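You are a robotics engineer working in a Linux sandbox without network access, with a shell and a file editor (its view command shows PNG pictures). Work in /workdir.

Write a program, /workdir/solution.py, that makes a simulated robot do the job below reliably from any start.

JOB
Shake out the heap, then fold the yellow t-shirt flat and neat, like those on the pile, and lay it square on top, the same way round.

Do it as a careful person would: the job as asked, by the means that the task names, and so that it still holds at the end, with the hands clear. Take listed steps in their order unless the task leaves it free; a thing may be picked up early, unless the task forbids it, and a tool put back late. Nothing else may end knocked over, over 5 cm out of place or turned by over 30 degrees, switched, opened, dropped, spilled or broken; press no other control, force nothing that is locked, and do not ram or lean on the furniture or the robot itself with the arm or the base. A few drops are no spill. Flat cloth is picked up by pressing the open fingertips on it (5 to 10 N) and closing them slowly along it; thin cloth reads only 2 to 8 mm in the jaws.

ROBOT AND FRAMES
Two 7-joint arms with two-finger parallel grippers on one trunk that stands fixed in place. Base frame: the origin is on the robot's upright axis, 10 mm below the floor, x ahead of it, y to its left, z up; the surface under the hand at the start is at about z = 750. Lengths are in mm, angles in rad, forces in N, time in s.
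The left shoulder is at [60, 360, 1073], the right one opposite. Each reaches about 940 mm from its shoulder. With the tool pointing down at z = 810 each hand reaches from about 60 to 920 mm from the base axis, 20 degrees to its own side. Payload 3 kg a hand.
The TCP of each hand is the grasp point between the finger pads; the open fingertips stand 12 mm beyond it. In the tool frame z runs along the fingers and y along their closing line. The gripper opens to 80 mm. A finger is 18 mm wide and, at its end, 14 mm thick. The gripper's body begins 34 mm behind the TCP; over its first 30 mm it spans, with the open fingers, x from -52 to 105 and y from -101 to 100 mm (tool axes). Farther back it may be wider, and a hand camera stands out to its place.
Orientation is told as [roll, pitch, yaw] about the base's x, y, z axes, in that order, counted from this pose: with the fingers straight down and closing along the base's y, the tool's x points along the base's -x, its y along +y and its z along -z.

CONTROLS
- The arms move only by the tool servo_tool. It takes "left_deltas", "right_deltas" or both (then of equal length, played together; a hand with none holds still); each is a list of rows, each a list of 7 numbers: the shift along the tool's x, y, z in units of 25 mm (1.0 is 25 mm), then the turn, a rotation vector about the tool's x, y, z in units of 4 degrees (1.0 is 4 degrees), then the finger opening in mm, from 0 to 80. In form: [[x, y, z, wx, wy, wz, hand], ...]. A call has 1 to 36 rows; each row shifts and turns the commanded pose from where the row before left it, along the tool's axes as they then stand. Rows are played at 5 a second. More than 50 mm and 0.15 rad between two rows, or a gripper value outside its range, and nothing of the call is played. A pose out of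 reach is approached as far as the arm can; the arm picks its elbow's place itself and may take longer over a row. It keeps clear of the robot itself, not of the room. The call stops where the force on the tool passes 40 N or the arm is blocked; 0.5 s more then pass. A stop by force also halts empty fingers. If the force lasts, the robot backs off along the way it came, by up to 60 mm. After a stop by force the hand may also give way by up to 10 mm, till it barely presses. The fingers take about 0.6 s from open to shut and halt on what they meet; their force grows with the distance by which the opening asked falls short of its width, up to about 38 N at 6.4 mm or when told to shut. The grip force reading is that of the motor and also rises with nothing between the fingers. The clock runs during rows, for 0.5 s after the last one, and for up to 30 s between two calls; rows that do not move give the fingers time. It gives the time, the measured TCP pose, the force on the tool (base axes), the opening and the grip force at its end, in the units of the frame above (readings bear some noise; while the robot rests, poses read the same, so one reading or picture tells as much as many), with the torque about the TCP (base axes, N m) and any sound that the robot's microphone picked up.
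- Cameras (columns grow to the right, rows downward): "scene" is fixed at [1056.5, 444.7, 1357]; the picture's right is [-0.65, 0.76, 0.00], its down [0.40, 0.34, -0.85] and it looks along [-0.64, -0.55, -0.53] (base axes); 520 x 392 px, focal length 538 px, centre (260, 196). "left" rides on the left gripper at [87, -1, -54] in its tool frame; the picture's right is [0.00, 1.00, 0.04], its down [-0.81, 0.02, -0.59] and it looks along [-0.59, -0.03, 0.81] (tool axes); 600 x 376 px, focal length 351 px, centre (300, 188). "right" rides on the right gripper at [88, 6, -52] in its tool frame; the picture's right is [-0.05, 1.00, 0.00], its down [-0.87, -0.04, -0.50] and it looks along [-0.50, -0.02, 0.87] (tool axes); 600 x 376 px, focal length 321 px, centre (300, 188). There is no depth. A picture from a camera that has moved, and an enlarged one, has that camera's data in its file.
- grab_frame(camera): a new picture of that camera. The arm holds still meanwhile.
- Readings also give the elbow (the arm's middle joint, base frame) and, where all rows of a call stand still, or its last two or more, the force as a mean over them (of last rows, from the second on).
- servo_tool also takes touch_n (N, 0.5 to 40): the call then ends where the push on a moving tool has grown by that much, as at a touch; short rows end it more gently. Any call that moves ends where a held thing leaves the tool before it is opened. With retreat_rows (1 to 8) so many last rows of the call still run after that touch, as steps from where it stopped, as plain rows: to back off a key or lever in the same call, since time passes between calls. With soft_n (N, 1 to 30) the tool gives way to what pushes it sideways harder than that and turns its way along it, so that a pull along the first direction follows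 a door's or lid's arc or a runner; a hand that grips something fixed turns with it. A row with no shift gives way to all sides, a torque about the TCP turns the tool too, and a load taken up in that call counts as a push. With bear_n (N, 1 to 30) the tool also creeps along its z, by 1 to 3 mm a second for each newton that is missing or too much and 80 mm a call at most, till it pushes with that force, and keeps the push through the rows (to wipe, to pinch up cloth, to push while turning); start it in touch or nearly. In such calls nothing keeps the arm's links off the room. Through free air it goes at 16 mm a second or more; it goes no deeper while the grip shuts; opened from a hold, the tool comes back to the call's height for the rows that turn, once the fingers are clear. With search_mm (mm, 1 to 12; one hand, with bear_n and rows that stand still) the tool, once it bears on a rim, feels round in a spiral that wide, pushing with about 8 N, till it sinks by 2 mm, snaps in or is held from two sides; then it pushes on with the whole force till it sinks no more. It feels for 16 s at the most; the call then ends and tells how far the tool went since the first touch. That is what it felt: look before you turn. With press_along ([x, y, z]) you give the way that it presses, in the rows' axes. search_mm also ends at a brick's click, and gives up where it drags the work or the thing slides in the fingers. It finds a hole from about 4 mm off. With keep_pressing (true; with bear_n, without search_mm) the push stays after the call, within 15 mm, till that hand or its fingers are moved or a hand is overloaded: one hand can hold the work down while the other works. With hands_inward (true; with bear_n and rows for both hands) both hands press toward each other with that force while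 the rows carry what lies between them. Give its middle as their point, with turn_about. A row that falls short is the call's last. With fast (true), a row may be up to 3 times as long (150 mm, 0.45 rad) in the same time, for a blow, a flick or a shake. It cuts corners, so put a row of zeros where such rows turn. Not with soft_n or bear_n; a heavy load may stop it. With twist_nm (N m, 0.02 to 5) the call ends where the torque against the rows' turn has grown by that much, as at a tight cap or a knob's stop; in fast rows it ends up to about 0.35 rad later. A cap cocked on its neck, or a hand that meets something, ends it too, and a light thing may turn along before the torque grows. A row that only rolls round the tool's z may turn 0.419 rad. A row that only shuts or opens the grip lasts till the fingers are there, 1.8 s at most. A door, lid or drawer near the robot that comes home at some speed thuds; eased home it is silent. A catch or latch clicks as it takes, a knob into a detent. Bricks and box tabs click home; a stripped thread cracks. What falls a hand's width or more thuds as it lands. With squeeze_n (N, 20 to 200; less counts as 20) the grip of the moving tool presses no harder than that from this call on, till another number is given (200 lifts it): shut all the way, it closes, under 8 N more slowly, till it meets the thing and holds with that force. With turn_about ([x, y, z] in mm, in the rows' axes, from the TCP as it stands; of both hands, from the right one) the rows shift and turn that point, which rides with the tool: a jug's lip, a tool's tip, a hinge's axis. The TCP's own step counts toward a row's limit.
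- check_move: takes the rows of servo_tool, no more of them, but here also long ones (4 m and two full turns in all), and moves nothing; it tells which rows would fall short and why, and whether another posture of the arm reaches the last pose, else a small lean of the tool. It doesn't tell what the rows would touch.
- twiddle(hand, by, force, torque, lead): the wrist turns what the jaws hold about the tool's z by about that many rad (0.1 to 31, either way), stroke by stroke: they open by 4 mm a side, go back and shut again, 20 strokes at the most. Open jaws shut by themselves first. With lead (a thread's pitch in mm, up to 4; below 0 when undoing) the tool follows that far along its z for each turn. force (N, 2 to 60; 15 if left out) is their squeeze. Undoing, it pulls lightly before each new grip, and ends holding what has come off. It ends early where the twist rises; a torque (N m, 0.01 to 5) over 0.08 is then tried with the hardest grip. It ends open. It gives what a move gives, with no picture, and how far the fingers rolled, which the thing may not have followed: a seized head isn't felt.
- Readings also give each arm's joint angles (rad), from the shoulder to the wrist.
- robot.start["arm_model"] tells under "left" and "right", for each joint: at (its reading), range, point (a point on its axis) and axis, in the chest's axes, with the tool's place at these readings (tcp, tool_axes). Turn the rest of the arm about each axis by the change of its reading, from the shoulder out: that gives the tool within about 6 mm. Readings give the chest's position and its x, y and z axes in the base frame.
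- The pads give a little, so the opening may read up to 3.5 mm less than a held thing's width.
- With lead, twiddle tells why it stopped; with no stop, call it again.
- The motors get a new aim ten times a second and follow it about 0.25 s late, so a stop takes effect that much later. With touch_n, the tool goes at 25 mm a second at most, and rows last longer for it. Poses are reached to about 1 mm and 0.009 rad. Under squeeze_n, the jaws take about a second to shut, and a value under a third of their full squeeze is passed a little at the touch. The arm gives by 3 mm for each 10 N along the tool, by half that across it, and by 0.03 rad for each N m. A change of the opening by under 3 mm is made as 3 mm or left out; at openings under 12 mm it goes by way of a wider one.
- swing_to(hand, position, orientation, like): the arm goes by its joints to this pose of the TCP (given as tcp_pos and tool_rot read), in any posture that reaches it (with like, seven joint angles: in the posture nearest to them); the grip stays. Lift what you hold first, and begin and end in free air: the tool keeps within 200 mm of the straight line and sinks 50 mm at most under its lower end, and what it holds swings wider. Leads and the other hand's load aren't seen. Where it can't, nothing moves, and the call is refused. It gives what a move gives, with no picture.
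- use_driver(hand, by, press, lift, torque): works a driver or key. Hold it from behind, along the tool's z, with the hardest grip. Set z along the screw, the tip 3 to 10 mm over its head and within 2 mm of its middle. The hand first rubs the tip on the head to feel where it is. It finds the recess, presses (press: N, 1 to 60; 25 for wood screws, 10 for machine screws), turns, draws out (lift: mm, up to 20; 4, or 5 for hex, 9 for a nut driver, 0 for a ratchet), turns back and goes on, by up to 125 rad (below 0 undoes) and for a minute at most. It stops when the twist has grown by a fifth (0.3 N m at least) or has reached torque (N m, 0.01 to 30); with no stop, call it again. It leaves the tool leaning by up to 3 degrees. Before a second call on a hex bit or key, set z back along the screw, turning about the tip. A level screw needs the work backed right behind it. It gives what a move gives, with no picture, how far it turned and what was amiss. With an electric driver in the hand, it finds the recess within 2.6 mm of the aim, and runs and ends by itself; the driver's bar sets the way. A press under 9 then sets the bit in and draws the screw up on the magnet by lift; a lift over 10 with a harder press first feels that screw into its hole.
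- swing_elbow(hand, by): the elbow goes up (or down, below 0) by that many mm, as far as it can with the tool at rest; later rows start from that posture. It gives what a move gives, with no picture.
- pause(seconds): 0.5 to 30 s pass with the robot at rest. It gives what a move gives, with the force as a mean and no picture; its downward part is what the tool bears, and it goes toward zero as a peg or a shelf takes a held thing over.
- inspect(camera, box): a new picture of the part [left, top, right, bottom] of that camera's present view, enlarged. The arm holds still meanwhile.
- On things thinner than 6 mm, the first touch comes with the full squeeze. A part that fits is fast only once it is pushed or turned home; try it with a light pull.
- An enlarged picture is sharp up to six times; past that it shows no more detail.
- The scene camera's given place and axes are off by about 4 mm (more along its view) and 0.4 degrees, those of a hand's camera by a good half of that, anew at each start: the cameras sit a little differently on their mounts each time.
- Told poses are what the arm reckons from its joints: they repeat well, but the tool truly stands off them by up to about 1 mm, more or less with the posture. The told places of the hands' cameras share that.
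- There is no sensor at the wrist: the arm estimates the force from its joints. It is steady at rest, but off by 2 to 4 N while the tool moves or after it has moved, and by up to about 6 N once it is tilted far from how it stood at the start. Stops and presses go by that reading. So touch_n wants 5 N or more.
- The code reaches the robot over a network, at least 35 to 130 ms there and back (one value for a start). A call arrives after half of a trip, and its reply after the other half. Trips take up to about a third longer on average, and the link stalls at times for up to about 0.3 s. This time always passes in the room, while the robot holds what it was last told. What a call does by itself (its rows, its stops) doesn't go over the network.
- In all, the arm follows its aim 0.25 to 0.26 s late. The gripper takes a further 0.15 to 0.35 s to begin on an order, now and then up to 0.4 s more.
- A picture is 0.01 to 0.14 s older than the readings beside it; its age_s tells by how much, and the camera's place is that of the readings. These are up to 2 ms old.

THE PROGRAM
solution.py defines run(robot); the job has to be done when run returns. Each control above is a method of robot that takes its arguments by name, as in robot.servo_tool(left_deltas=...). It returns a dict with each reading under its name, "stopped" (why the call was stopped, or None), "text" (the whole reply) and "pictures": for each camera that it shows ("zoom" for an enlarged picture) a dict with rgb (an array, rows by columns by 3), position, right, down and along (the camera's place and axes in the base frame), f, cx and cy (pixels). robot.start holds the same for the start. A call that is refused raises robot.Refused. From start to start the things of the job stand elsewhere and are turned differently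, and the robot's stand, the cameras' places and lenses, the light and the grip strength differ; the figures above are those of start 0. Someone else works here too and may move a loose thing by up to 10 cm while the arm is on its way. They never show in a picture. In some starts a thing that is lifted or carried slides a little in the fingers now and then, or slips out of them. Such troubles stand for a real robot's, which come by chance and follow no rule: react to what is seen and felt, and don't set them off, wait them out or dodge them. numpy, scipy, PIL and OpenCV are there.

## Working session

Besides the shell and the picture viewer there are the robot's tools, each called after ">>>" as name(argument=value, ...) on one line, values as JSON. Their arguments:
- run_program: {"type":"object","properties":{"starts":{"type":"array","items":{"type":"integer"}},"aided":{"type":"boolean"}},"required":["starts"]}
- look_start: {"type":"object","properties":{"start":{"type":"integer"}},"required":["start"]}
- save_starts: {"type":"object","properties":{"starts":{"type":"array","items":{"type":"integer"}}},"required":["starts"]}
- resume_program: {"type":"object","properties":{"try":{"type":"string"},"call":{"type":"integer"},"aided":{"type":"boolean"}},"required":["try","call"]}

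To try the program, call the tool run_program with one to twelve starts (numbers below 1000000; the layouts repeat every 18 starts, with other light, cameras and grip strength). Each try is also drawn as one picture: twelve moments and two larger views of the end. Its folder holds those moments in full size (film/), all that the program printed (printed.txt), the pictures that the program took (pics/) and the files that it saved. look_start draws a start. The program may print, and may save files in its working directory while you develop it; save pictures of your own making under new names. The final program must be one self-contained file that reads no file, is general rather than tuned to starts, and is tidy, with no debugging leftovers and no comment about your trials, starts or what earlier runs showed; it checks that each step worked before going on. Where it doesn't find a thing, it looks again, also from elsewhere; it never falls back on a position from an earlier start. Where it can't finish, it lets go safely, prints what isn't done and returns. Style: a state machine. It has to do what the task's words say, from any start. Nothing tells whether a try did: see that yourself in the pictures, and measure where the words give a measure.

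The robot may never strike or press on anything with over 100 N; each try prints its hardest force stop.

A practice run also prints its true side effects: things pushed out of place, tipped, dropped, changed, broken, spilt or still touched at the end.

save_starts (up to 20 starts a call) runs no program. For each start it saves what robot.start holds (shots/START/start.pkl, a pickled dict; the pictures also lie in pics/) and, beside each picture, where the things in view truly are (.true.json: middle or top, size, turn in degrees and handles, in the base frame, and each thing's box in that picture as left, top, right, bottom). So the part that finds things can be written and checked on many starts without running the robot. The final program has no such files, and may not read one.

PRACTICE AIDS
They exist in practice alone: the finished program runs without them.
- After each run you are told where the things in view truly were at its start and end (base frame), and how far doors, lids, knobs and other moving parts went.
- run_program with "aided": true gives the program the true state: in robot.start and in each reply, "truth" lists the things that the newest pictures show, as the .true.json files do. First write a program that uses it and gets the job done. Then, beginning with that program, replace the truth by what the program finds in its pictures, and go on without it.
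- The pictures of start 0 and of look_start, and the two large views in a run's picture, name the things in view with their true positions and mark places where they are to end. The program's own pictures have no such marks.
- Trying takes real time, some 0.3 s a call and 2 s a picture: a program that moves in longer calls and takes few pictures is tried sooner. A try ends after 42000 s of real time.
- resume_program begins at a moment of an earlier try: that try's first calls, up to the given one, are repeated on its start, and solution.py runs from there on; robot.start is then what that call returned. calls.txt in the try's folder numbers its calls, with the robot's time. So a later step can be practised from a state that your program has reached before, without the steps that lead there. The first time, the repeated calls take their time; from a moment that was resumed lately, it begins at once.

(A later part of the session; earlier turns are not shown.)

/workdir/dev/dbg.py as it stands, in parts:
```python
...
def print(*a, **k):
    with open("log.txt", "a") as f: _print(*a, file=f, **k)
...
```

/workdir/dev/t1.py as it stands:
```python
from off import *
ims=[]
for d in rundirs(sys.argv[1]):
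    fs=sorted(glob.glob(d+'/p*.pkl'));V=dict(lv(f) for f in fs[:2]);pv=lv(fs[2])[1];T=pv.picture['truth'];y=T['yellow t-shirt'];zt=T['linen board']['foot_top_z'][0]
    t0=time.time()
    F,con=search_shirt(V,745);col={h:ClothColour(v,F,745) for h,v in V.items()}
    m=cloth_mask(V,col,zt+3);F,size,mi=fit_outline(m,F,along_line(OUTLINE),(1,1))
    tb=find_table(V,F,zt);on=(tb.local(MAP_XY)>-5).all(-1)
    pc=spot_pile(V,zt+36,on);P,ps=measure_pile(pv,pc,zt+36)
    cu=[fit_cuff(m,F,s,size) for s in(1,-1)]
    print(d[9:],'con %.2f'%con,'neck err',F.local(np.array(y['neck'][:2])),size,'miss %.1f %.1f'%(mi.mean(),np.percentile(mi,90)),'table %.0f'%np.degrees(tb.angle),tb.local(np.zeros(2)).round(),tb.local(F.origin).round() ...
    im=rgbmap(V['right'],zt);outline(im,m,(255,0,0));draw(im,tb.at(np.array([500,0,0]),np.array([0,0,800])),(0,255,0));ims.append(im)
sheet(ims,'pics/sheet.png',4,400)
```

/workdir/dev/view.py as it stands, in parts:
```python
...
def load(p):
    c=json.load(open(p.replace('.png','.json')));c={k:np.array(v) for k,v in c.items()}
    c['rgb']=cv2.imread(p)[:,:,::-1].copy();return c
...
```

```bash
cd /workdir && sed -i 's/tb=find_table(V,F,zt);on=(tb.local(MAP_XY)>-5).all(-1)/tb=find_table(V,F,zt) or Frame((300,-400),0);on=(tb.local(MAP_XY)>-5).all(-1)/' dev/t1.py && python3 dev/t1.py 009; cat dev/view.py; cat runs/008_start29/log.txt | cut -c1-260 | tail -70
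```

```text
start0 con 0.43 neck err [2.38 1.11] [1.   1.01] miss 1.2 3.4 table -13 [-332.   93.] [ 89. 238.] pile [ 5. -3.] [-6. -3.] 0.3 [169. 158.] [116. 196.] 0.7s
start1 con 0.48 neck err [ 1.29 -0.68] [0.97 1.01] miss 3.0 8.8 table -6 [-455.  154.] [ 55. 280.] pile [  4. -22.] [-5. -7.] 0.6 [171. 159.] [115. 198.] 0.7s
start2 con 0.36 neck err [-0.37  0.8 ] [0.94 1.02] miss 4.6 14.8 table 13 [-438.  397.] [ 63. 236.] pile [ -7. -12.] [-3. -6.] 0.4 [172. 161.] [108. 200.] 0.7s
start3 con 0.45 neck err [ 2.8  -0.13] [1.   1.01] miss 1.3 3.3 table 6 [-323.  277.] [ 73. 219.] pile [-1. -7.] [-4. -5.] 0.8 [169. 157.] [117. 196.] 0.7s
start4 con 0.14 neck err [ 3.04 -1.62] [1.   1.01] miss 2.0 4.1 table 15 [-377.  395.] [ 73. 228.] pile [ 3. -5.] [-3. -8.] 0.2 [170. 158.] [117. 196.] 0.7s
start6 con 0.37 neck err [-0.6   2.99] [0.86 1.  ] miss 3.6 10.6 table 4 [-447.  292.] [ 79. 262.] pile [ 10. -13.] [-4. -3.] 0.1 [169. 157.] [111. 199.] 0.7s
start8 con 0.75 neck err [2.28 1.28] [0.98 1.  ] miss 3.1 4.6 table 10 [-415.  347.] [ 83. 281.] pile [-15.  -8.] [-5. -4.] 0.4 [167. 155.] [112. 194.] 0.7s
start9 con 0.39 neck err [ 1.   -3.21] [0.99 1.  ] miss 2.0 5.3 table 10 [-400.  343.] [ 97. 294.] pile [-10.  -1.] [-8. -3.] 0.5 [170. 158.] [114. 194.] 0.7s
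start10 con 0.36 neck err [-0.   -2.26] [1. 1.] miss 1.3 3.4 table -9 [-314.  143.] [112. 237.] pile [  8. -21.] [-4. -7.] 0.5 [168. 156.] [113. 195.] 0.7s
start14 con 0.39 neck err [-0.41  0.18] [1.   1.01] miss 1.6 4.1 table -11 [-298.  144.] [ 36. 270.] pile [ -9. -27.] [-6. -3.] 0.2 [174. 162.] [111. 198.] 0.7s
start15 con 0.71 neck err [ 3.24 -0.77] [1.01 1.01] miss 1.3 3.5 table -13 [-275.  140.] [ 78. 253.] pile [ 3. -4.] [-4. -6.] 0.4 [172. 159.] [116. 197.] 0.7s
start17 con 0.54 neck err [2.49 3.35] [1.   1.01] miss 1.3 3.3 table 0 [-300.  400.] [ 21. 433.] pile [ -8. -15.] [-4. -3.] 0.7 [169. 158.] [115. 196.] 0.7s
import cv2,numpy as np,json,sys,glob,os
def load(p):
    c=json.load(open(p.replace('.png','.json')));c={k:np.array(v) for k,v in c.items()}
    c['rgb']=cv2.imread(p)[:,:,::-1].copy();return c
def ortho(c,ctr,z,half,res=0.5,ang=0):
    n=int(2*half/res);g=(np.arange(n)-n/2+.5)*res
    A,B=np.meshgrid(g,g,indexing='ij')
    X=ctr[0]+A*np.cos(ang)-B*np.sin(ang);Y=ctr[1]+A*np.sin(ang)+B*np.cos(ang)
    Q=np.stack([X,Y,np.full_like(X,z)],-1)-c['position']
    d=np.maximum(Q@c['along'],1)
    u=c['cx']+c['f']*(Q@c['right'])/d-.5;v=c['cy']+c['f']*(Q@c['down'])/d-.5
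    im=cv2.remap(c['rgb'][:,:,::-1].copy(),u.astype('f'),v.astype('f'),cv2.INTER_CUBIC)
    for a in np.arange(-(half//50)*50,half+1,50):
        for b in np.arange(-(half//50)*50,half+1,50):
            cv2.drawMarker(im,(int(b/res+n/2),int(a/res+n/2)),(0,0,255) if a==0 and b==0 else (255,255,255),0,7,1)
    return im
def sheet(files,out,cols=3,w=600):
    ims=[]
    for f in files:
        i=cv2.imread(f) if isinstance(f,str) else f
        i=cv2.resize(i,(w,int(i.shape[0]*w/i.shape[1])),interpolation=cv2.INTER_AREA)
        if isinstance(f,str): cv2.putText(i,os.path.basename(f)[:-4],(4,16),0,.55,(0,0,255),2)
        ims.append(i)
    h=max(i.shape[0] for i in ims)
    ims=[np.pad(i,((0,h-i.shape[0]),(0,0),(0,0))) for i in ims]
    while len(ims)%cols: ims.append(ims[0]*0)
    cv2.imwrite(out,np.vstack([np.hstack(ims[k:k+cols]) for k in range(0,len(ims),cols)]))
if __name__=='__main__':
    d=glob.glob(f'runs/{sys.argv[1]}*')[0]
    fs=[f for f in sorted(glob.glob(d+'/pics/*.png')) if not os.path.basename(f).startswith('000')]
    w=int(sys.argv[2]) if len(sys.argv)>2 else 400
    if len(sys.argv)>3: fs=[f for f in fs if int(sys.argv[3])<=int(os.path.basename(f)[:3])<=int(sys.argv[4])]
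    sheet(fs,'pics/sheet.png',1600//w,w)
[16] fold rows 10 t=39.0 real 36.6 stop=None | l [624.3, -24.7, 766.4] F[-0.8, 1.2, 0.4] o2.2 g44.0 | r [395.8, 56.7, 768.9] F[-0.9, 0.5, 0.7] o2.2 g43.7
[17] shot left t=None real 2.2
[18] release rows 5 t=42.0 real 33.7 stop=None | l [621.1, -69.8, 831.3] F[-0.6, 0.7, 0.1] o36.2 g0.1 | r [392.3, 13.8, 796.8] F[-2.0, 0.0, 0.7] o36.2 g0.1
[19] out rows 4 t=45.4 real 2.5 stop=None | l [621.4, 230.2, 912.0] F[1.3, 0.9, -2.0] o36.2 g0.0 | r [394.1, -230.8, 913.3] F[-1.1, 0.9, 0.1] o36.2 g0.1
[20] look rows 4 t=47.8 real 2.1 stop=None | r [597.3, -16.8, 1067.3] F[-1.8, 0.5, -0.2] o79.8 g0.0 | l [480.0, 400.3, 1000.0] F[1.5, -1.4, -0.1] o36.2 g0.1
[21] shot right t=None real 0.6
## side1 neck [706.0, -16.0, 745.0] [5, 9, 745.0] ang -4.2 own [[347, -115, 747.0], [332, 43, 765.0], [81, -27, 761.0], [82, -195, 752.0]] corners [[11, 82, 757.0], [338, 91, 747.0], [347, -115, 747.0], [82, -195, 752.0]] top 765.0 c [163, -12, 748.0] {'lies_o
[22] lane rows 3 t=50.4 real 2.0 stop=None | r [600.8, -202.2, 893.3] F[-1.0, 0.6, 0.4] o34.0 g0.0 | l [373.3, 201.4, 891.9] F[1.3, 0.4, 1.0] o33.2 g0.1
[23] above rows 4 t=52.9 real 1.7 stop=None | r [601.3, -202.3, 812.7] F[-1.0, 1.0, 0.4] o34.0 g0.1 | l [375.1, -110.6, 813.7] F[0.7, 0.7, -0.3] o33.2 g0.1
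[24] down rows 3 t=54.1 real 5.2 stop=None | r [601.6, -202.4, 758.2] F[-0.9, 0.3, 1.0] o34.0 g0.1 | l [373.9, -111.2, 757.9] F[-0.7, 0.3, 1.8] o33.2 g0.0
[25] pinch rows 5 t=57.5 real 38.2 stop=None | r [601.8, -202.0, 757.7] F[-2.5, 1.7, 6.0] o3.0 g43.8 | l [374.3, -111.4, 757.6] F[1.2, 1.7, 7.2] o2.2 g43.9
[26] fold rows 10 t=60.9 real 38.7 stop=None | r [615.0, -2.2, 767.9] F[-1.9, -0.1, 0.8] o2.8 g44.1 | l [377.7, -59.8, 767.8] F[1.7, -0.5, 2.5] o2.2 g43.8
[27] shot right t=None real 2.2
[28] release rows 5 t=69.4 real 79.8 stop=None | l [379.9, -16.6, 805.9] F[-0.9, -0.5, -1.3] o36.2 g0.1 | r [618.9, 43.0, 833.6] F[-0.8, 0.0, 0.8] o35.8 g0.0
[29] out rows 4 t=71.9 real 2.2 stop=None | l [382.1, 231.5, 912.9] F[0.2, 0.3, 0.1] o36.2 g0.1 | r [620.2, -228.5, 911.8] F[-0.9, 0.4, 0.5] o35.8 g0.1
[30] look rows 4 t=73.4 real 1.1 stop=None | r [596.1, -5.8, 1071.5] F[-2.2, -1.3, 0.2] o80.0 g0.0 | l [479.3, 400.3, 1000.6] F[0.2, -1.5, 0.0] o36.2 g0.0
[31] shot right t=None real 1.0
## side2 neck [703.0, -31.0, 745.0] [2, -15, 745.0] ang -4.2 own [[338, -50, 757.0], [330, 17, 765.0], [81, -46, 760.0], [89, 35, 769.0]] corners [[8, 59, 756.0], [338, 65, 747.0], [341, -88, 750.0], [3, -76, 748.0]] top 771.0 c [161, -10, 751.0] {'lies_open':
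[32] lane rows 6 t=75.4 real 1.4 stop=None | l [703.0, 199.8, 891.2] F[0.9, 1.0, -0.7] o36.2 g0.0 | r [692.7, -199.9, 892.7] F[0.4, -0.2, 0.1] o38.2 g0.0
[33] above rows 3 t=77.3 real 1.6 stop=None | l [702.4, 25.4, 813.4] F[-0.4, 1.1, 0.5] o36.2 g0.1 | r [692.9, -87.0, 813.6] F[-1.7, 0.7, 0.4] o38.2 g0.1
[34] down rows 3 t=78.7 real 7.1 stop=None | l [701.9, 26.2, 761.8] F[-0.2, 1.4, 1.1] o36.2 g0.1 | r [693.8, -86.5, 761.6] F[-0.7, 0.8, 2.3] o38.2 g0.1
[35] pinch rows 5 t=81.3 real 31.9 stop=None | l [701.0, 23.1, 761.0] F[-1.3, 1.9, 8.0] o3.0 g27.7 | r [694.3, -84.5, 761.5] F[-1.2, 1.6, 7.4] o2.0 g44.0
[36] half rows 13 t=86.0 real 52.9 stop=None | l [418.8, 45.5, 776.8] F[0.3, 1.0, 2.2] o2.8 g26.6 | r [410.4, -65.8, 778.3] F[-0.1, 1.8, 1.7] o1.8 g43.9
[37] shot left t=None real 2.4
[38] release rows 5 t=88.3 real 16.6 stop=None | l [373.8, 49.1, 841.7] F[0.6, 0.2, -0.2] o35.8 g0.1 | r [365.4, -62.8, 843.3] F[0.1, 0.4, 0.0] o35.8 g0.0
[39] out rows 3 t=90.1 real 1.6 stop=None | l [373.3, 229.6, 913.0] F[0.0, 0.7, 0.8] o35.8 g0.0 | r [364.8, -230.2, 913.0] F[-0.5, 1.7, -0.1] o35.8 g0.1
[40] look rows 7 t=93.0 real 2.1 stop=None | l [414.9, 156.7, 929.0] F[0.8, 0.7, 1.6] o80.0 g0.0 | r [411.4, -297.5, 945.8] F[-1.1, 1.1, 0.4] o35.8 g0.1
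   SHORT left 207.0 t 1, 3, 5 at its end (1 is at the shoulder); short by 8.0 mm and 0.052 rad)
left joints allow a turn about the tool's z of: [5.76, 0.0]
right joints allow a turn about the tool's z of: [0.175, -5.411]
chest position: [0.1, -0.2, 1073.0]
chest axes: [[1.0, 0.0, 0.0], [0.0, 1.0, 0.0], [0.0, 0.0, 1.0]]
   SHORT right 134.7 t 1, 3, 5 at its end (1 is at the shoulder); short by 8.0 mm and 0.052 rad)
left joints allow a turn about the tool's z of: [5.76, 0.0]
right joints allow a turn about the tool's z of: [0.175, -5.411]
chest position: [0.1, -0.2, 1073.0]
chest axes: [[1.0, 0.0, 0.0], [0.0, 1.0, 0.0], [0.0, 0.0, 1.0]]
[41] shot left t=None real 1.5
## half neck [396.0, -9.0, 759.0] [308, 0, 759.0] ang -4.2 own [[315, -42, 757.0], [310, 20, 760.0], [240, -36, 755.0], [233, 46, 753.0]] corners [[160, 71, 773.0], [322, 67, 747.0], [318, -82, 754.0], [159, -75, 751.0]] top 782.0 c [231, -1, 757.0] {'lies_ope
[42] park rows 3 t=93.9 real 0.6 stop=None | r [418.0, -307.1, 949.3] F[0.2, 0.3, 0.3] o35.8 g0.1
   SHORT right 122.7 approached as far as the arm can: row 1 (row 1: joint 1, 3, 5 at its end (1 is at the shoulder); short by 33.0 mm and 0.192 rad)
right joints allow a turn about the tool's z of: [0.175, -5.411]
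chest position: [0.2, -0.1, 1073.0]
chest axes: [[1.0, 0.0, -0.0001], [0.0, 1.0, 0.0], [0.0001, 0.0, 1.0]]
[43] above rows 3 t=95.3 real 1.1 stop=None | l [403.0, 19.4, 830.1] F[0.2, 1.8, -0.1] o55.0 g0.1
   SHORT left 33.5 t_grip_force: 0.2
right_joint angles: [-2.836, 0.049, 2.845, 2.445, -2.861, -0.499, 1.831]
right_elbow: [128.0, -364.1, 1392.0]
left joints allow a turn about the tool's z of: [5.76, 0.0]
chest position: [0.1, 0.0, 1073.0]
chest axes: [[1.0, -0.0001, 0.0], [0.0001, 1.0, -0.0002], [0.0, 0.0002, 1.0]]
[44] down rows 4 t=96.7 real 4.2 stop=None | l [402.1, -9.1, 764.5] F[0.4, 0.5, 1.4] o55.0 g0.0
[45] pinch rows 5 t=99.2 real 28.9 stop=None | l [404.1, -9.4, 760.3] F[1.7, 0.8, 8.9] o4.4 g44.9
[46] lift rows 9 t=100.2 real 12.9 stop=None | l [413.4, -8.8, 787.4] F[-0.2, 0.4, -0.8] o4.2 g44.3
[47] shot left t=None real 2.2
[48] peek rows 3 t=101.6 real 15.4 stop=None | r [412.7, -281.6, 913.3] F[-0.3, 0.7, 1.0] o35.8 g0.0
   SHORT right 64.1 of reach, approached as far as the arm can: row 2 (row 2: joint 1, 6 at its end (1 is at the shoulder); short by 28.0 mm and 0.192 rad)
right joints allow a turn about the tool's z of: [1.222, -4.363]
chest position: [0.1, -0.1, 1073.0]
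chest axes: [[1.0, 0.0, 0.0], [0.0, 1.0, 0.0], [0.0, 0.0, 1.0]]
[49] shot right t=None real 2.2
## hang neck [411.0, -8.0, 799.0] [293, 2, 799.0] ang -4.2 own [[316, -32, 790.0], [294, 20, 800.0], [253, -37, 759.0], [247, 47, 753.0]] corners [[172, 69, 772.0], [326, 47, 779.0], [333, -62, 765.0], [173, -75, 759.0]] top 815.0 c [242, -2, 762.0] {'lies_ope
[50] place rows 23 t=107.2 real 63.7 stop=None | l [451.9, 424.7, 807.0] F[0.9, 0.5, 2.7] o4.0 g43.9
[51] shot left t=None real 2.8
[52] release rows 5 t=109.5 real 19.5 stop=None | l [397.4, 434.5, 872.4] F[0.5, 0.6, -1.1] o45.2 g0.0
[53] look rows 7 t=112.0 real 1.9 stop=None | l [537.7, 410.1, 993.3] F[-1.3, 0.8, -1.8] o80.0 g0.0
[54] shot left t=None real 1.3
## end neck [436.0, 430.0, 811.0] [-66, 3, 811.0] ang -4.2 own [[-85, -35, 811.0], [-73, 21, 809.0], [-2, -38, 807.0], [6, 50, 798.0]] corners [[82, 68, 815.0], [-83, 61, 791.0], [-89, -66, 793.0], [77, -76, 798.0]] top 834.0 c [8, -1, 803.0] {'lies_open': 0.2
[55] look rows 7 t=114.2 real 1.3 stop=None | l [505.3, 255.3, 920.5] F[-0.6, 1.5, -1.1] o80.0 g0.0
[56] shot left t=None real 1.4
```

View /workdir/start0/pics/000_scene.png

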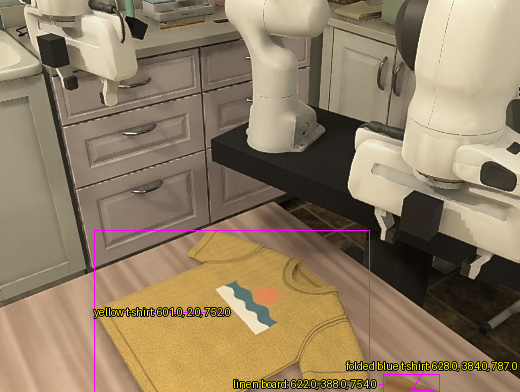

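View /workdir/pics/sheet.png

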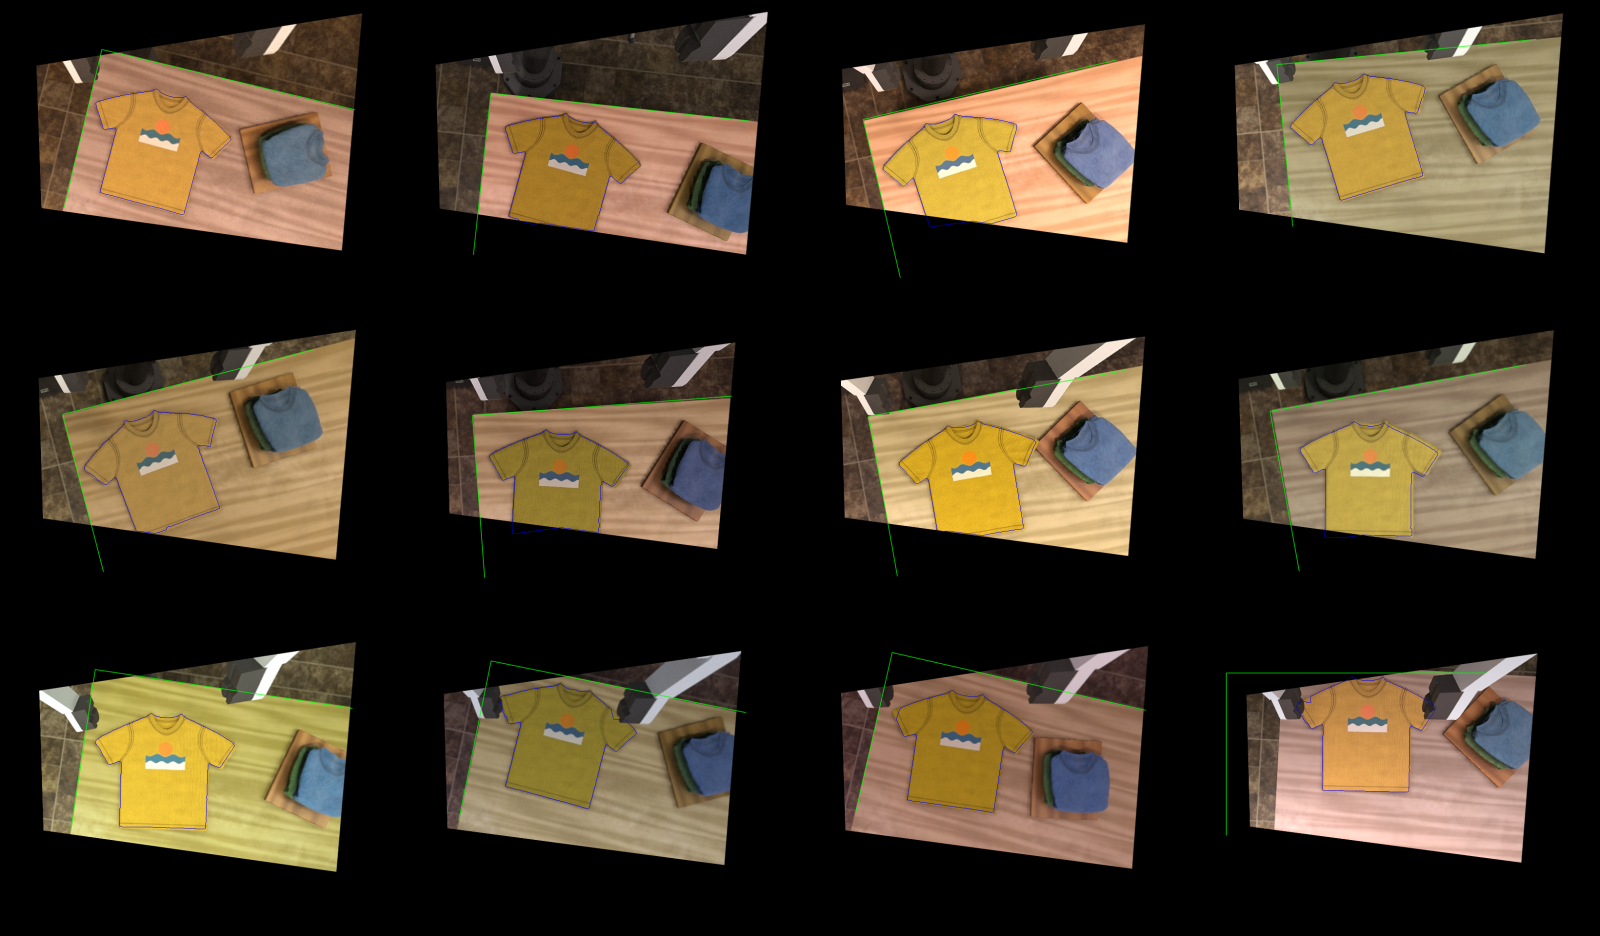

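```bash
cd /workdir && ls runs/008_start29 runs/008_start29/pics runs/008_start29/film; cat runs/008_start29/printed.txt | tail -5; python3 - <<'E'
import json
t=json.load(open('shots/0/pics/000_scene.true.json'))
print(json.dumps(t)[:2500])
E
grep '^## end' runs/008_*/log.txt | cut -c1-600
```

```text
runs/008_start29:
calls.txt
film
film.png
log.txt
pics
printed.txt
solution.py

runs/008_start29/film:
00_0s.png
01_21s.png
02_27s.png
03_39s.png
04_45s.png
05_58s.png
06_69s.png
07_81s.png
08_88s.png
09_99s.png
10_107s.png
11_114s.png

runs/008_start29/pics:
000_left.json
000_left.png
000_right.json
000_right.png
000_scene.json
000_scene.png
014_right.json
014_right.png
022_left.json
022_left.png
027_right.json
027_right.png
035_right.json
035_right.png
040_right.json
040_right.png
048_left.json
048_left.png
053_left.json
053_left.png
061_left.json
061_left.png
063_right.json
063_right.png
066_left.json
066_left.png
069_left.json
069_left.png
072_left.json
072_left.png
wall 127 848
{"time_s": 0.0, "things": [{"name": "yellow t-shirt", "centre": [601.0, 2.0, 752.0], "corners": [[742.0, -176.0, 752.0], [812.0, 84.0, 754.0], [571.0, 226.0, 753.0], [462.0, -177.0, 753.0]], "top_z": 759.0, "own_corners": [[742.0, -176.0, 752.0], [812.0, 84.0, 754.0], [571.0, 226.0, 753.0], [462.0, -177.0, 753.0]], "lies_open": 1.0, "neck": [446.0, 44.0, 752.0], "box": [94, 230, 369, 392]}, {"name": "folded blue t-shirt", "centre": [628.0, 384.0, 787.0], "corners": [[702.0, 311.0, 789.0], [689.0, 465.0, 796.0], [549.0, 456.0, 793.0], [596.0, 284.0, 789.0]], "top_z": 797.0, "box": [411, 390, 435, 392]}, {"name": "folded green t-shirt", "centre": [621.0, 388.0, 767.0], "corners": [[691.0, 312.0, 771.0], [685.0, 466.0, 776.0], [545.0, 463.0, 774.0], [584.0, 290.0, 771.0]], "top_z": 777.0}, {"name":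 "linen board", "centre": [622.0, 388.0, 754.0], "size": [200.0, 240.0, 8.0], "yaw": 13.0, "tilt": 0, "foot_top_z": [750.0, 758.0], "box": [383, 374, 439, 392]}]}
runs/008_start101/log.txt:## end neck [420.0, 5.0, 760.0] [-8, -419, 760.0] ang -2.8 own [[-35, -537, 745.0], [-29, -383, 758.0], [28, -307, 746.0], [122, -484, 757.0]] corners [[95, -327, 766.0], [-43, -336, 751.0], [-35, -537, 745.0], [127, -559, 749.0]] top 790.0 c [46, -419, 754.0] {'lies_open': 0.39}
runs/008_start11/log.txt:## end neck [483.0, 427.0, 831.0] [-20, 8, 831.0] ang -3.7 own [[-10, -5, 794.0], [-19, 7, 791.0], [50, -20, 818.0], [42, 4, 816.0]] corners [[123, -80, 787.0], [103, 60, 791.0], [-23, 47, 826.0], [22, -110, 766.0]] top 835.0 c [62, -17, 803.0] {'lies_open': 0.26}
runs/008_start119/log.txt:## end neck [689.0, -34.0, 745.0] [263, -411, 745.0] ang -2.9 own [[266, -465, 751.0], [249, -346, 758.0], [176, -441, 755.0], [174, -384, 766.0]] corners [[238, -320, 765.0], [96, -338, 764.0], [111, -502, 752.0], [265, -480, 749.0]] top 780.0 c [174, -413, 755.0] {'lies_open': 0.31}
runs/008_start137/log.txt:## end neck [686.0, -35.0, 745.0] [261, -412, 745.0] ang -4.4 own [[271, -468, 750.0], [238, -352, 754.0], [155, -378, 760.0], [171, -391, 764.0]] corners [[268, -482, 763.0], [225, -317, 768.0], [95, -336, 758.0], [113, -507, 762.0]] top 781.0 c [172, -412, 755.0] {'lies_open': 0.31}
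runs/008_start155/log.txt:## end neck [406.0, 424.0, 779.0] [-95, -9, 779.0] ang -2.0 own [[-49, -40, 792.0], [-34, 85, 761.0], [-71, 13, 791.0], [1, 47, 793.0]] corners [[40, 97, 790.0], [-102, 52, 792.0], [-107, -53, 783.0], [74, -49, 806.0]] top 832.0 c [-15, 9, 802.0] {'lies_open': 0.29}
runs/008_start29/log.txt:## end neck [436.0, 430.0, 811.0] [-66, 3, 811.0] ang -4.2 own [[-85, -35, 811.0], [-73, 21, 809.0], [-2, -38, 807.0], [6, 50, 798.0]] corners [[82, 68, 815.0], [-83, 61, 791.0], [-89, -66, 793.0], [77, -76, 798.0]] top 834.0 c [8, -1, 803.0] {'lies_open': 0.26}
runs/008_start65/log.txt:## end neck [403.0, -13.0, 749.0] [-22, -440, 749.0] ang -3.2 own [[-40, -476, 763.0], [-42, -384, 759.0], [34, -443, 751.0], [73, -433, 748.0]] corners [[113, -329, 759.0], [-50, -342, 750.0], [-38, -513, 750.0], [130, -495, 765.0]] top 783.0 c [50, -422, 757.0] {'lies_open': 0.32}
runs/008_start83/log.txt:## end neck [383.0, 8.0, 752.0] [-45, -422, 752.0] ang -3.7 own [[-25, -562, 745.0], [-31, -391, 755.0], [35, -404, 748.0], [125, -478, 764.0]] corners [[107, -334, 769.0], [-43, -350, 752.0], [-25, -562, 745.0], [124, -556, 768.0]] top 781.0 c [48, -434, 754.0] {'lies_open': 0.38}
```

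```bash
cd /workdir && python3 dev/view.py 008_start29 400
```

```text
(no output)
```

View /workdir/pics/sheet.png

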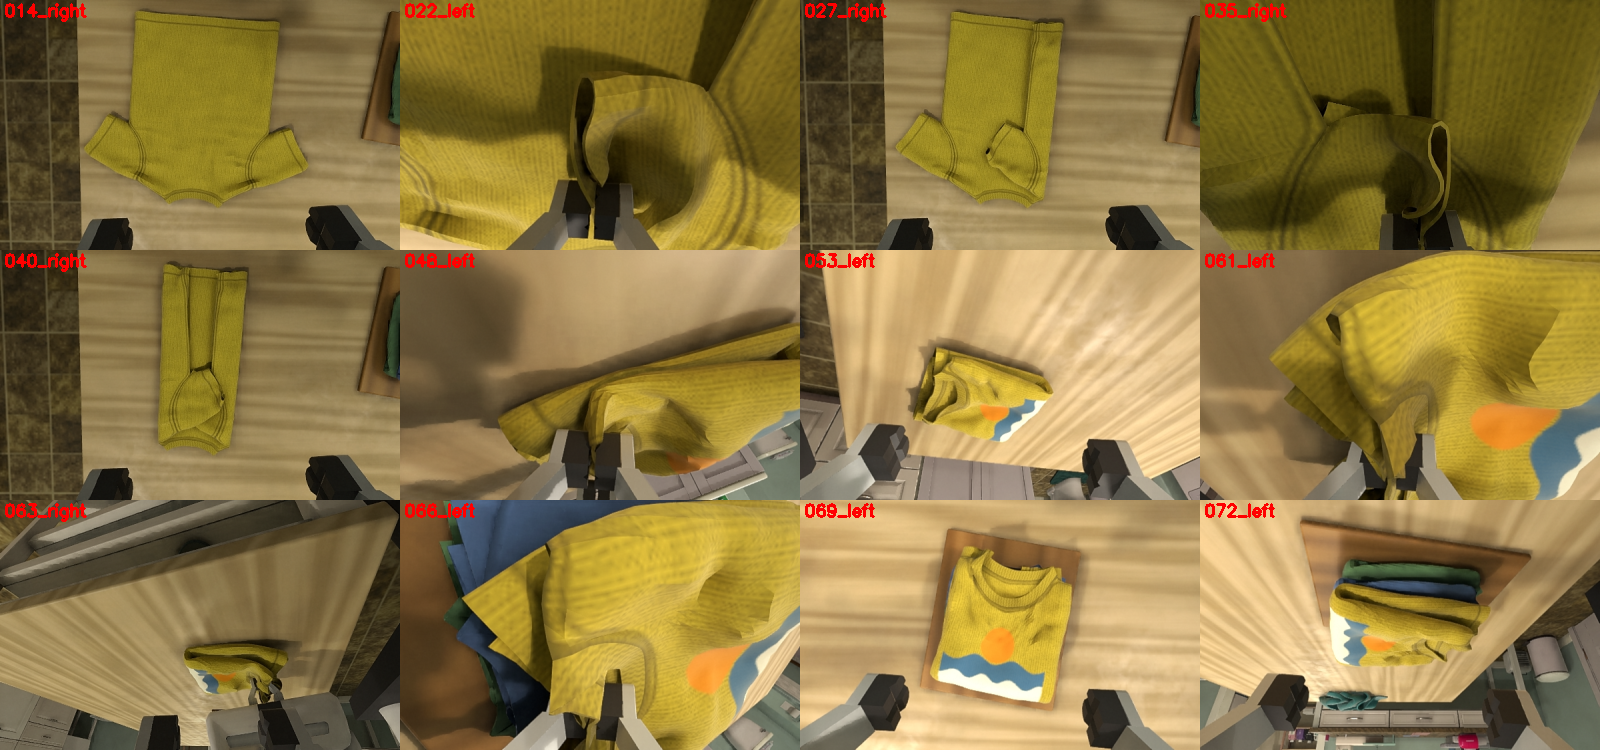

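```bash
cd /workdir && ls src && cut -c1-230 runs/009_start0/log.txt | head -60; python3 - <<'E'
import pickle
s=pickle.load(open('shots/0/start.pkl','rb'))
for h in ('left','right'):
    m=s['arm_model'][h]; print(m.keys() if isinstance(m,dict) else type(m)); print([j['range'] for j in m['joints']] if 'joints' in m else m)
print(list(s.keys()))
E
```

```text
a_head.py
b_arms.py
c_vision.py
[1] tr/<lambda>/survey/part  t=1.3 r1 | l [573, 276, 999] Fz-0 o80.0 g0 q0.1,0.0,0.1,2.3,0.0,0.9,0.2 | r [656, -220, 1088] Fz1 o80.0 g0 q0.2,0.2,0.1,1.8,-0.0,1.2,0.2 
[2] tr/<lambda>/survey  t=4.2 r2 | l [558, 132, 1112] Fz3 o80.0 g0 q0.5,-0.3,-0.1,2.5,-0.1,0.3,-2.6 | r [546, -96, 1118] Fz0 o80.0 g0 q0.4,-0.2,0.1,2.4,0.0,0.5,-2.6 
[3]  grab_frame t=None r1 
[4]  grab_frame t=None r1 
[5] tr/<lambda>  t=6.5 r1 | l [586, 381, 994] Fz3 o80.0 g0 q0.7,-0.1,-0.7,2.6,0.1,0.0,-3.3 
[6]  grab_frame t=None r1 
== flip
[7] tr/<lambda>/enter  t=9.1 r2 | l [517, 158, 801] Fz2 o40.0 g0 q0.6,0.4,-0.2,2.4,0.2,0.4,-1.6 | r [450, -92, 799] Fz-1 o40.0 g0 q0.3,0.4,0.2,2.5,-0.2,0.3,-0.5 
[8] tr/<lambda>  t=10.7 r1 | l [622, 130, 1180] Fz0 o40.0 g0 q0.6,0.1,-0.2,1.6,0.0,1.4,-1.5 | r [554, -120, 1181] Fz-3 o40.0 g0 q0.2,-0.0,0.3,1.8,0.0,1.3,-0.9 
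[9] tr/<lambda>  t=12.6 r2 | l [450, 180, 1099] Fz0 o40.0 g0 q0.7,-0.4,-0.2,2.4,-0.1,1.1,-1.3 | r [382, -74, 1100] Fz-0 o40.0 g0 q0.3,-0.4,0.4,2.4,0.2,1.1,-0.7 
[10] tr/<lambda>  t=15.3 r2 | l [795, 82, 796] Fz0 o40.0 g0 q0.4,1.2,-0.2,0.9,0.2,1.1,-1.5 | r [726, -166, 795] Fz-1 o40.0 g0 q0.1,0.8,0.2,1.6,-0.2,0.8,-0.9 
[11] can_follow check_move t=None r0 NOTE left hand would fall short: row 1 (row 1: the arm is stretched; short by 2.0 mm and 0.349 rad; no clear posture reaches the last pose from here)
False
== side 1
[12] tr/<lambda>/survey/part  t=17.3 r1 | l [795, 219, 919] Fz2 o40.0 g0 q0.4,0.8,-0.2,1.3,0.2,1.1,-1.7 | r [726, -221, 919] Fz-1 o40.0 g0 q0.0,0.6,0.2,1.7,-0.2,0.9,-1.0 
[13] tr/<lambda>/survey  t=20.0 r2 | l [579, 109, 1111] Fz2 o80.0 g0 q0.5,-0.2,-0.0,2.4,-0.1,0.3,-2.5 | r [569, -121, 1118] Fz-1 o80.0 g0 q-0.1,-0.2,0.5,2.4,0.3,0.5,-2.9 
[14] tr/<lambda>/enter  t=23.5 r3 | l [725, 164, 812] Fz0 o33.8 g0 q0.4,0.8,-0.1,1.6,0.1,0.8,-2.6 | r [498, 163, 804] Fz-0 o33.6 g0 q0.4,0.9,0.6,1.7,-1.2,0.9,-1.2 
[15] tr/<lambda>  t=25.2 r1 | l [700, 70, 870] Fz2 o33.8 g0 q0.4,0.7,-0.0,1.6,0.0,0.9,-3.0 | r [490, 137, 825] Fz-0 o33.6 g0 q0.3,0.8,0.7,1.8,-1.2,0.9,-1.2 
[16] tr/<lambda>  t=26.3 r1 | l [662, -62, 809] Fz1 o33.8 g0 q0.5,0.9,0.1,1.4,-0.1,0.9,-3.3 | r [467, 47, 802] Fz0 o33.6 g0 q0.2,0.6,0.6,2.1,-1.3,0.7,-1.1 
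[17] can_follow check_move t=None r0 NOTE every row is in reach
[18] can_follow check_move t=None r0 NOTE every row is in reach
[19] can_follow check_move t=None r0 NOTE left hand would fall short: row 1 (row 1: the arm would meet the other arm; short by 6.0 mm and 0.0 rad; no clear posture reaches the last pose from here; it does with the tool turned by [
margin [True, True, False]
== side -1
[20] tr/<lambda>/survey/part  t=28.9 r2 | l [661, 221, 922] Fz1 o33.8 g0 q0.0,0.4,0.2,1.9,-0.1,0.8,-3.6 | r [468, -220, 920] Fz-1 o33.6 g0 q-0.1,-0.1,0.4,2.8,-0.7,0.2,-1.9 
[21] tr/<lambda>/survey  t=30.3 r1 | l [578, 109, 1111] Fz3 o79.8 g0 q0.1,-0.2,0.3,2.4,0.1,0.3,-2.7 | r [568, -120, 1117] Fz0 o79.8 g0 q0.3,-0.2,0.1,2.4,0.1,0.5,-2.7 
[22] tr/<lambda>/enter  t=35.0 r4 | l [429, -84, 803] Fz1 o33.7 g0 q-1.8,-0.6,2.7,2.3,-0.1,0.0,-2.3 | r [624, -201, 809] Fz-1 o34.6 g0 q0.2,0.5,0.0,2.1,-0.0,0.5,-2.0 
[23] tr/<lambda>  t=35.9 r1 | l [438, -58, 826] Fz3 o33.7 g0 q-1.8,-0.5,2.6,2.4,-0.2,0.1,-2.3 | r [652, -105, 871] Fz-0 o34.6 g0 q0.3,0.6,0.2,1.8,-0.1,0.8,-2.4 
[24] tr/<lambda>  t=37.7 r1 | l [462, 28, 801] Fz2 o33.7 g0 q-2.0,-0.5,2.7,2.5,-0.2,-0.1,-2.4 | r [689, 24, 810] Fz-0 o34.6 g0 q0.4,0.9,0.2,1.4,-0.2,0.9,-2.7 
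[25] can_follow check_move t=None r0 NOTE every row is in reach
[26] can_follow check_move t=None r0 NOTE every row is in reach
[27] can_follow check_move t=None r0 NOTE every row is in reach
margin [True, True, True]
== half
[28] tr/<lambda>/survey/part  t=40.6 r2 | l [462, 221, 920] Fz2 o33.7 g0 q-1.7,0.3,1.9,2.8,-1.2,0.2,-2.2 | r [690, -220, 919] Fz-2 o34.6 g0 q-0.0,0.5,0.3,1.8,-0.2,0.8,-3.1 
[29] tr/<lambda>/survey  t=42.9 r1 | l [578, 111, 1111] Fz3 o80.0 g0 q-1.6,0.4,2.0,2.4,-0.8,0.4,-2.0 | r [567, -120, 1117] Fz1 o79.7 g0 q0.0,-0.2,0.4,2.4,0.2,0.5,-2.8 
[30] tr/<lambda>/enter  t=45.6 r2 | l [787, 14, 800] Fz1 o37.8 g0 q0.1,1.4,0.7,0.8,-0.3,1.1,-1.5 | r [755, -106, 800] Fz-3 o38.2 g0 q0.2,0.9,0.2,1.5,0.4,0.6,-1.4 
[31] can_follow check_move t=None r0 NOTE every row is in reach
[32] can_follow check_move t=None r0 NOTE every row is in reach
[33] can_follow check_move t=None r0 NOTE every row is in reach
margin [True, True, True]
[34] tr/<lambda>  t=48.2 r2 | l [645, 54, 900] Fz1 o37.8 g0 q-0.3,0.7,0.9,1.8,-0.2,0.7,-1.3 | r [610, -65, 900] Fz-0 o38.2 g0 q0.2,0.4,0.2,2.1,0.5,0.4,-1.3 
[35] tr/<lambda>  t=50.0 r2 | l [458, 106, 821] Fz0 o37.8 g0 q-0.5,0.5,0.9,2.5,-0.3,0.3,-1.2 | r [427, -16, 821] Fz1 o38.2 g0 q0.5,0.3,0.3,2.5,0.5,0.1,-1.1 
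[36] can_follow check_move t=None r0 NOTE every row is in reach
[37] can_follow check_move t=None r0 NOTE every row is in reach
[38] can_follow check_move t=None r0 NOTE every row is in reach
margin [True, True, True]
[39] tr/<lambda>/survey/part  t=52.2 r1 | l [458, 219, 920] Fz1 o37.8 g0 q-1.6,0.4,1.8,2.6,-0.2,0.6,-1.5 | r [428, -220, 920] Fz0 o38.2 g0 q0.1,-0.2,0.3,2.8,0.6,0.5,-1.5 
[40] tr/<lambda>/survey  t=54.3 r1 | l [497, 131, 1111] Fz2 o80.0 g0 q-1.9,0.6,2.4,2.6,-1.0,0.5,-1.9 | r [485, -97, 1118] Fz-1 o80.0 g0 q0.3,-0.4,0.2,2.5,0.1,0.5,-2.6 
== carry
[41]   t=56.9 r2 | r [480, -379, 1020] Fz-1 o80.0 g0 q-0.1,-0.3,0.1,2.6,0.0,0.9,-1.7 
[42] tr/<lambda>  t=59.5 r2 | l [473, 39, 800] Fz2 o80.0 g0 q-1.9,-0.5,2.6,2.4,0.6,0.3,-1.6 
[43] tr/<lambda>  t=62.0 r2 | l [549, 13, 999] Fz2 o80.0 g0 q-1.8,-0.3,2.3,2.0,0.3,1.0,-1.4 
[44] can_follow check_move t=None r0 NOTE left hand would fall short: row 6, 7, 8 (row 6: joint 1, 7 at its end (1 is at the shoulder); short by 10.0 mm and 0.035 rad; another posture of the arm reaches the last pose)
[45] can_follow check_move t=None r0 NOTE left hand would fall short: row 7, 8 (row 7: joint 1, 7 at its end (1 is at the shoulder); short by 39.0 mm and 0.105 rad; another posture of the arm reaches the last pose)
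[46] can_follow check_move t=None r0 NOTE left hand would fall short: row 8 (row 8: joint 1, 7 at its end (1 is at the shoulder); short by 40.0 mm and 0.017 rad; another posture of the arm reaches the last pose)
[47] can_follow check_move t=None r0 NOTE every row is in reach
[48] tr/<lambda>  t=66.8 r3 | l [606, 482, 869] Fz1 o80.0 g0 q-2.6,-0.5,2.4,2.2,0.5,0.7,-3.5 
dict_keys(['at', 'range', 'point', 'axis', 'slides', 'tcp', 'tool_axes'])
{'at': [0.11048, 0.00384, 0.05201, 2.26107, -0.00035, 0.87703, 0.16301], 'range': [[-2.86234, 2.86234], [-1.72788, 1.72788], [-2.86234, 2.86234], [0.10472, 3.03687], [-2.86234, 2.86234], [-0.57596, 3.12414], [-3.64774, 2.07694]], 'point': [[60.0, 360.0, 0.0], [60.0, 360.0, 0.0], [61.2, 359.9, 316.0], [142.6, 346.5, 315.7], [486.0, 290.2, 133.4], [486.0, 290.2, 133.4], [572.8, 275.9, 26.4]], 'axis': [[0.0, 0.0, -1.0], [0.1103, 0.9939, 0.0], [-0.0039, 0.0004, -1.0], [0.1618, 0.9868, -0.0002], [-0.7584, 0.1245, 0.6398], [0.162, 0.9868, 0.0001], [0.0003, -0.0001, 1.0]], 'slides': [False, False, False, False, False, False, False], 'tcp': [572.7, 276.0, -73.6], 'tool_axes': [[-1.0, -0.0002, 0.0003], [-0.0002, 1.0, 0.0001], [-0.0003, 0.0001, -1.0]]}
dict_keys(['at', 'range', 'point', 'axis', 'slides', 'tcp', 'tool_axes'])
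{'at': [0.15743, 0.18413, 0.08203, 1.78652, -0.01641, 1.17146, 0.24452], 'range': [[-2.86234, 2.86234], [-1.72788, 1.72788], [-2.86234, 2.86234], [0.10472, 3.03687], [-2.86234, 2.86234], [-0.57596, 3.12414], [-3.64774, 2.07694]], 'point': [[60.0, -360.0, 0.0], [60.0, -360.0, 0.0], [117.2, -350.9, 310.7], [195.9, -331.6, 295.6], [570.7, -239.5, 222.3], [570.7, -239.5, 222.3], [656.1, -218.3, 115.3]], 'axis': [[0.0, 0.0, 1.0], [-0.1567, 0.9876, 0.0], [0.1809, 0.0287, 0.9831], [-0.2357, 0.9717, 0.015], [0.894, 0.2229, -0.3887], [-0.2419, 0.9703, -0.0001], [0.0001, 0.0, -1.0]], 'slides': [False, False, False, False, False, False, False], 'tcp': [656.1, -218.3, 15.3], 'tool_axes': [[-1.0, 0.0002, -0.0001], [0.0002, 1.0, 0.0], [0.0001, 0.0, -1.0]]}
['stopped', 'text', 'time_s', 'left_tcp_pos', 'left_tool_rot', 'left_force', 'left_torque', 'left_opening', 'left_grip_force', 'left_joint angles', 'left_elbow', 'right_tcp_pos', 'right_tool_rot', 'right_force', 'right_torque', 'right_opening', 'right_grip_force', 'right_joint angles', 'right_elbow', 'chest position', 'chest axes', 'pictures', 'arm_model']
```

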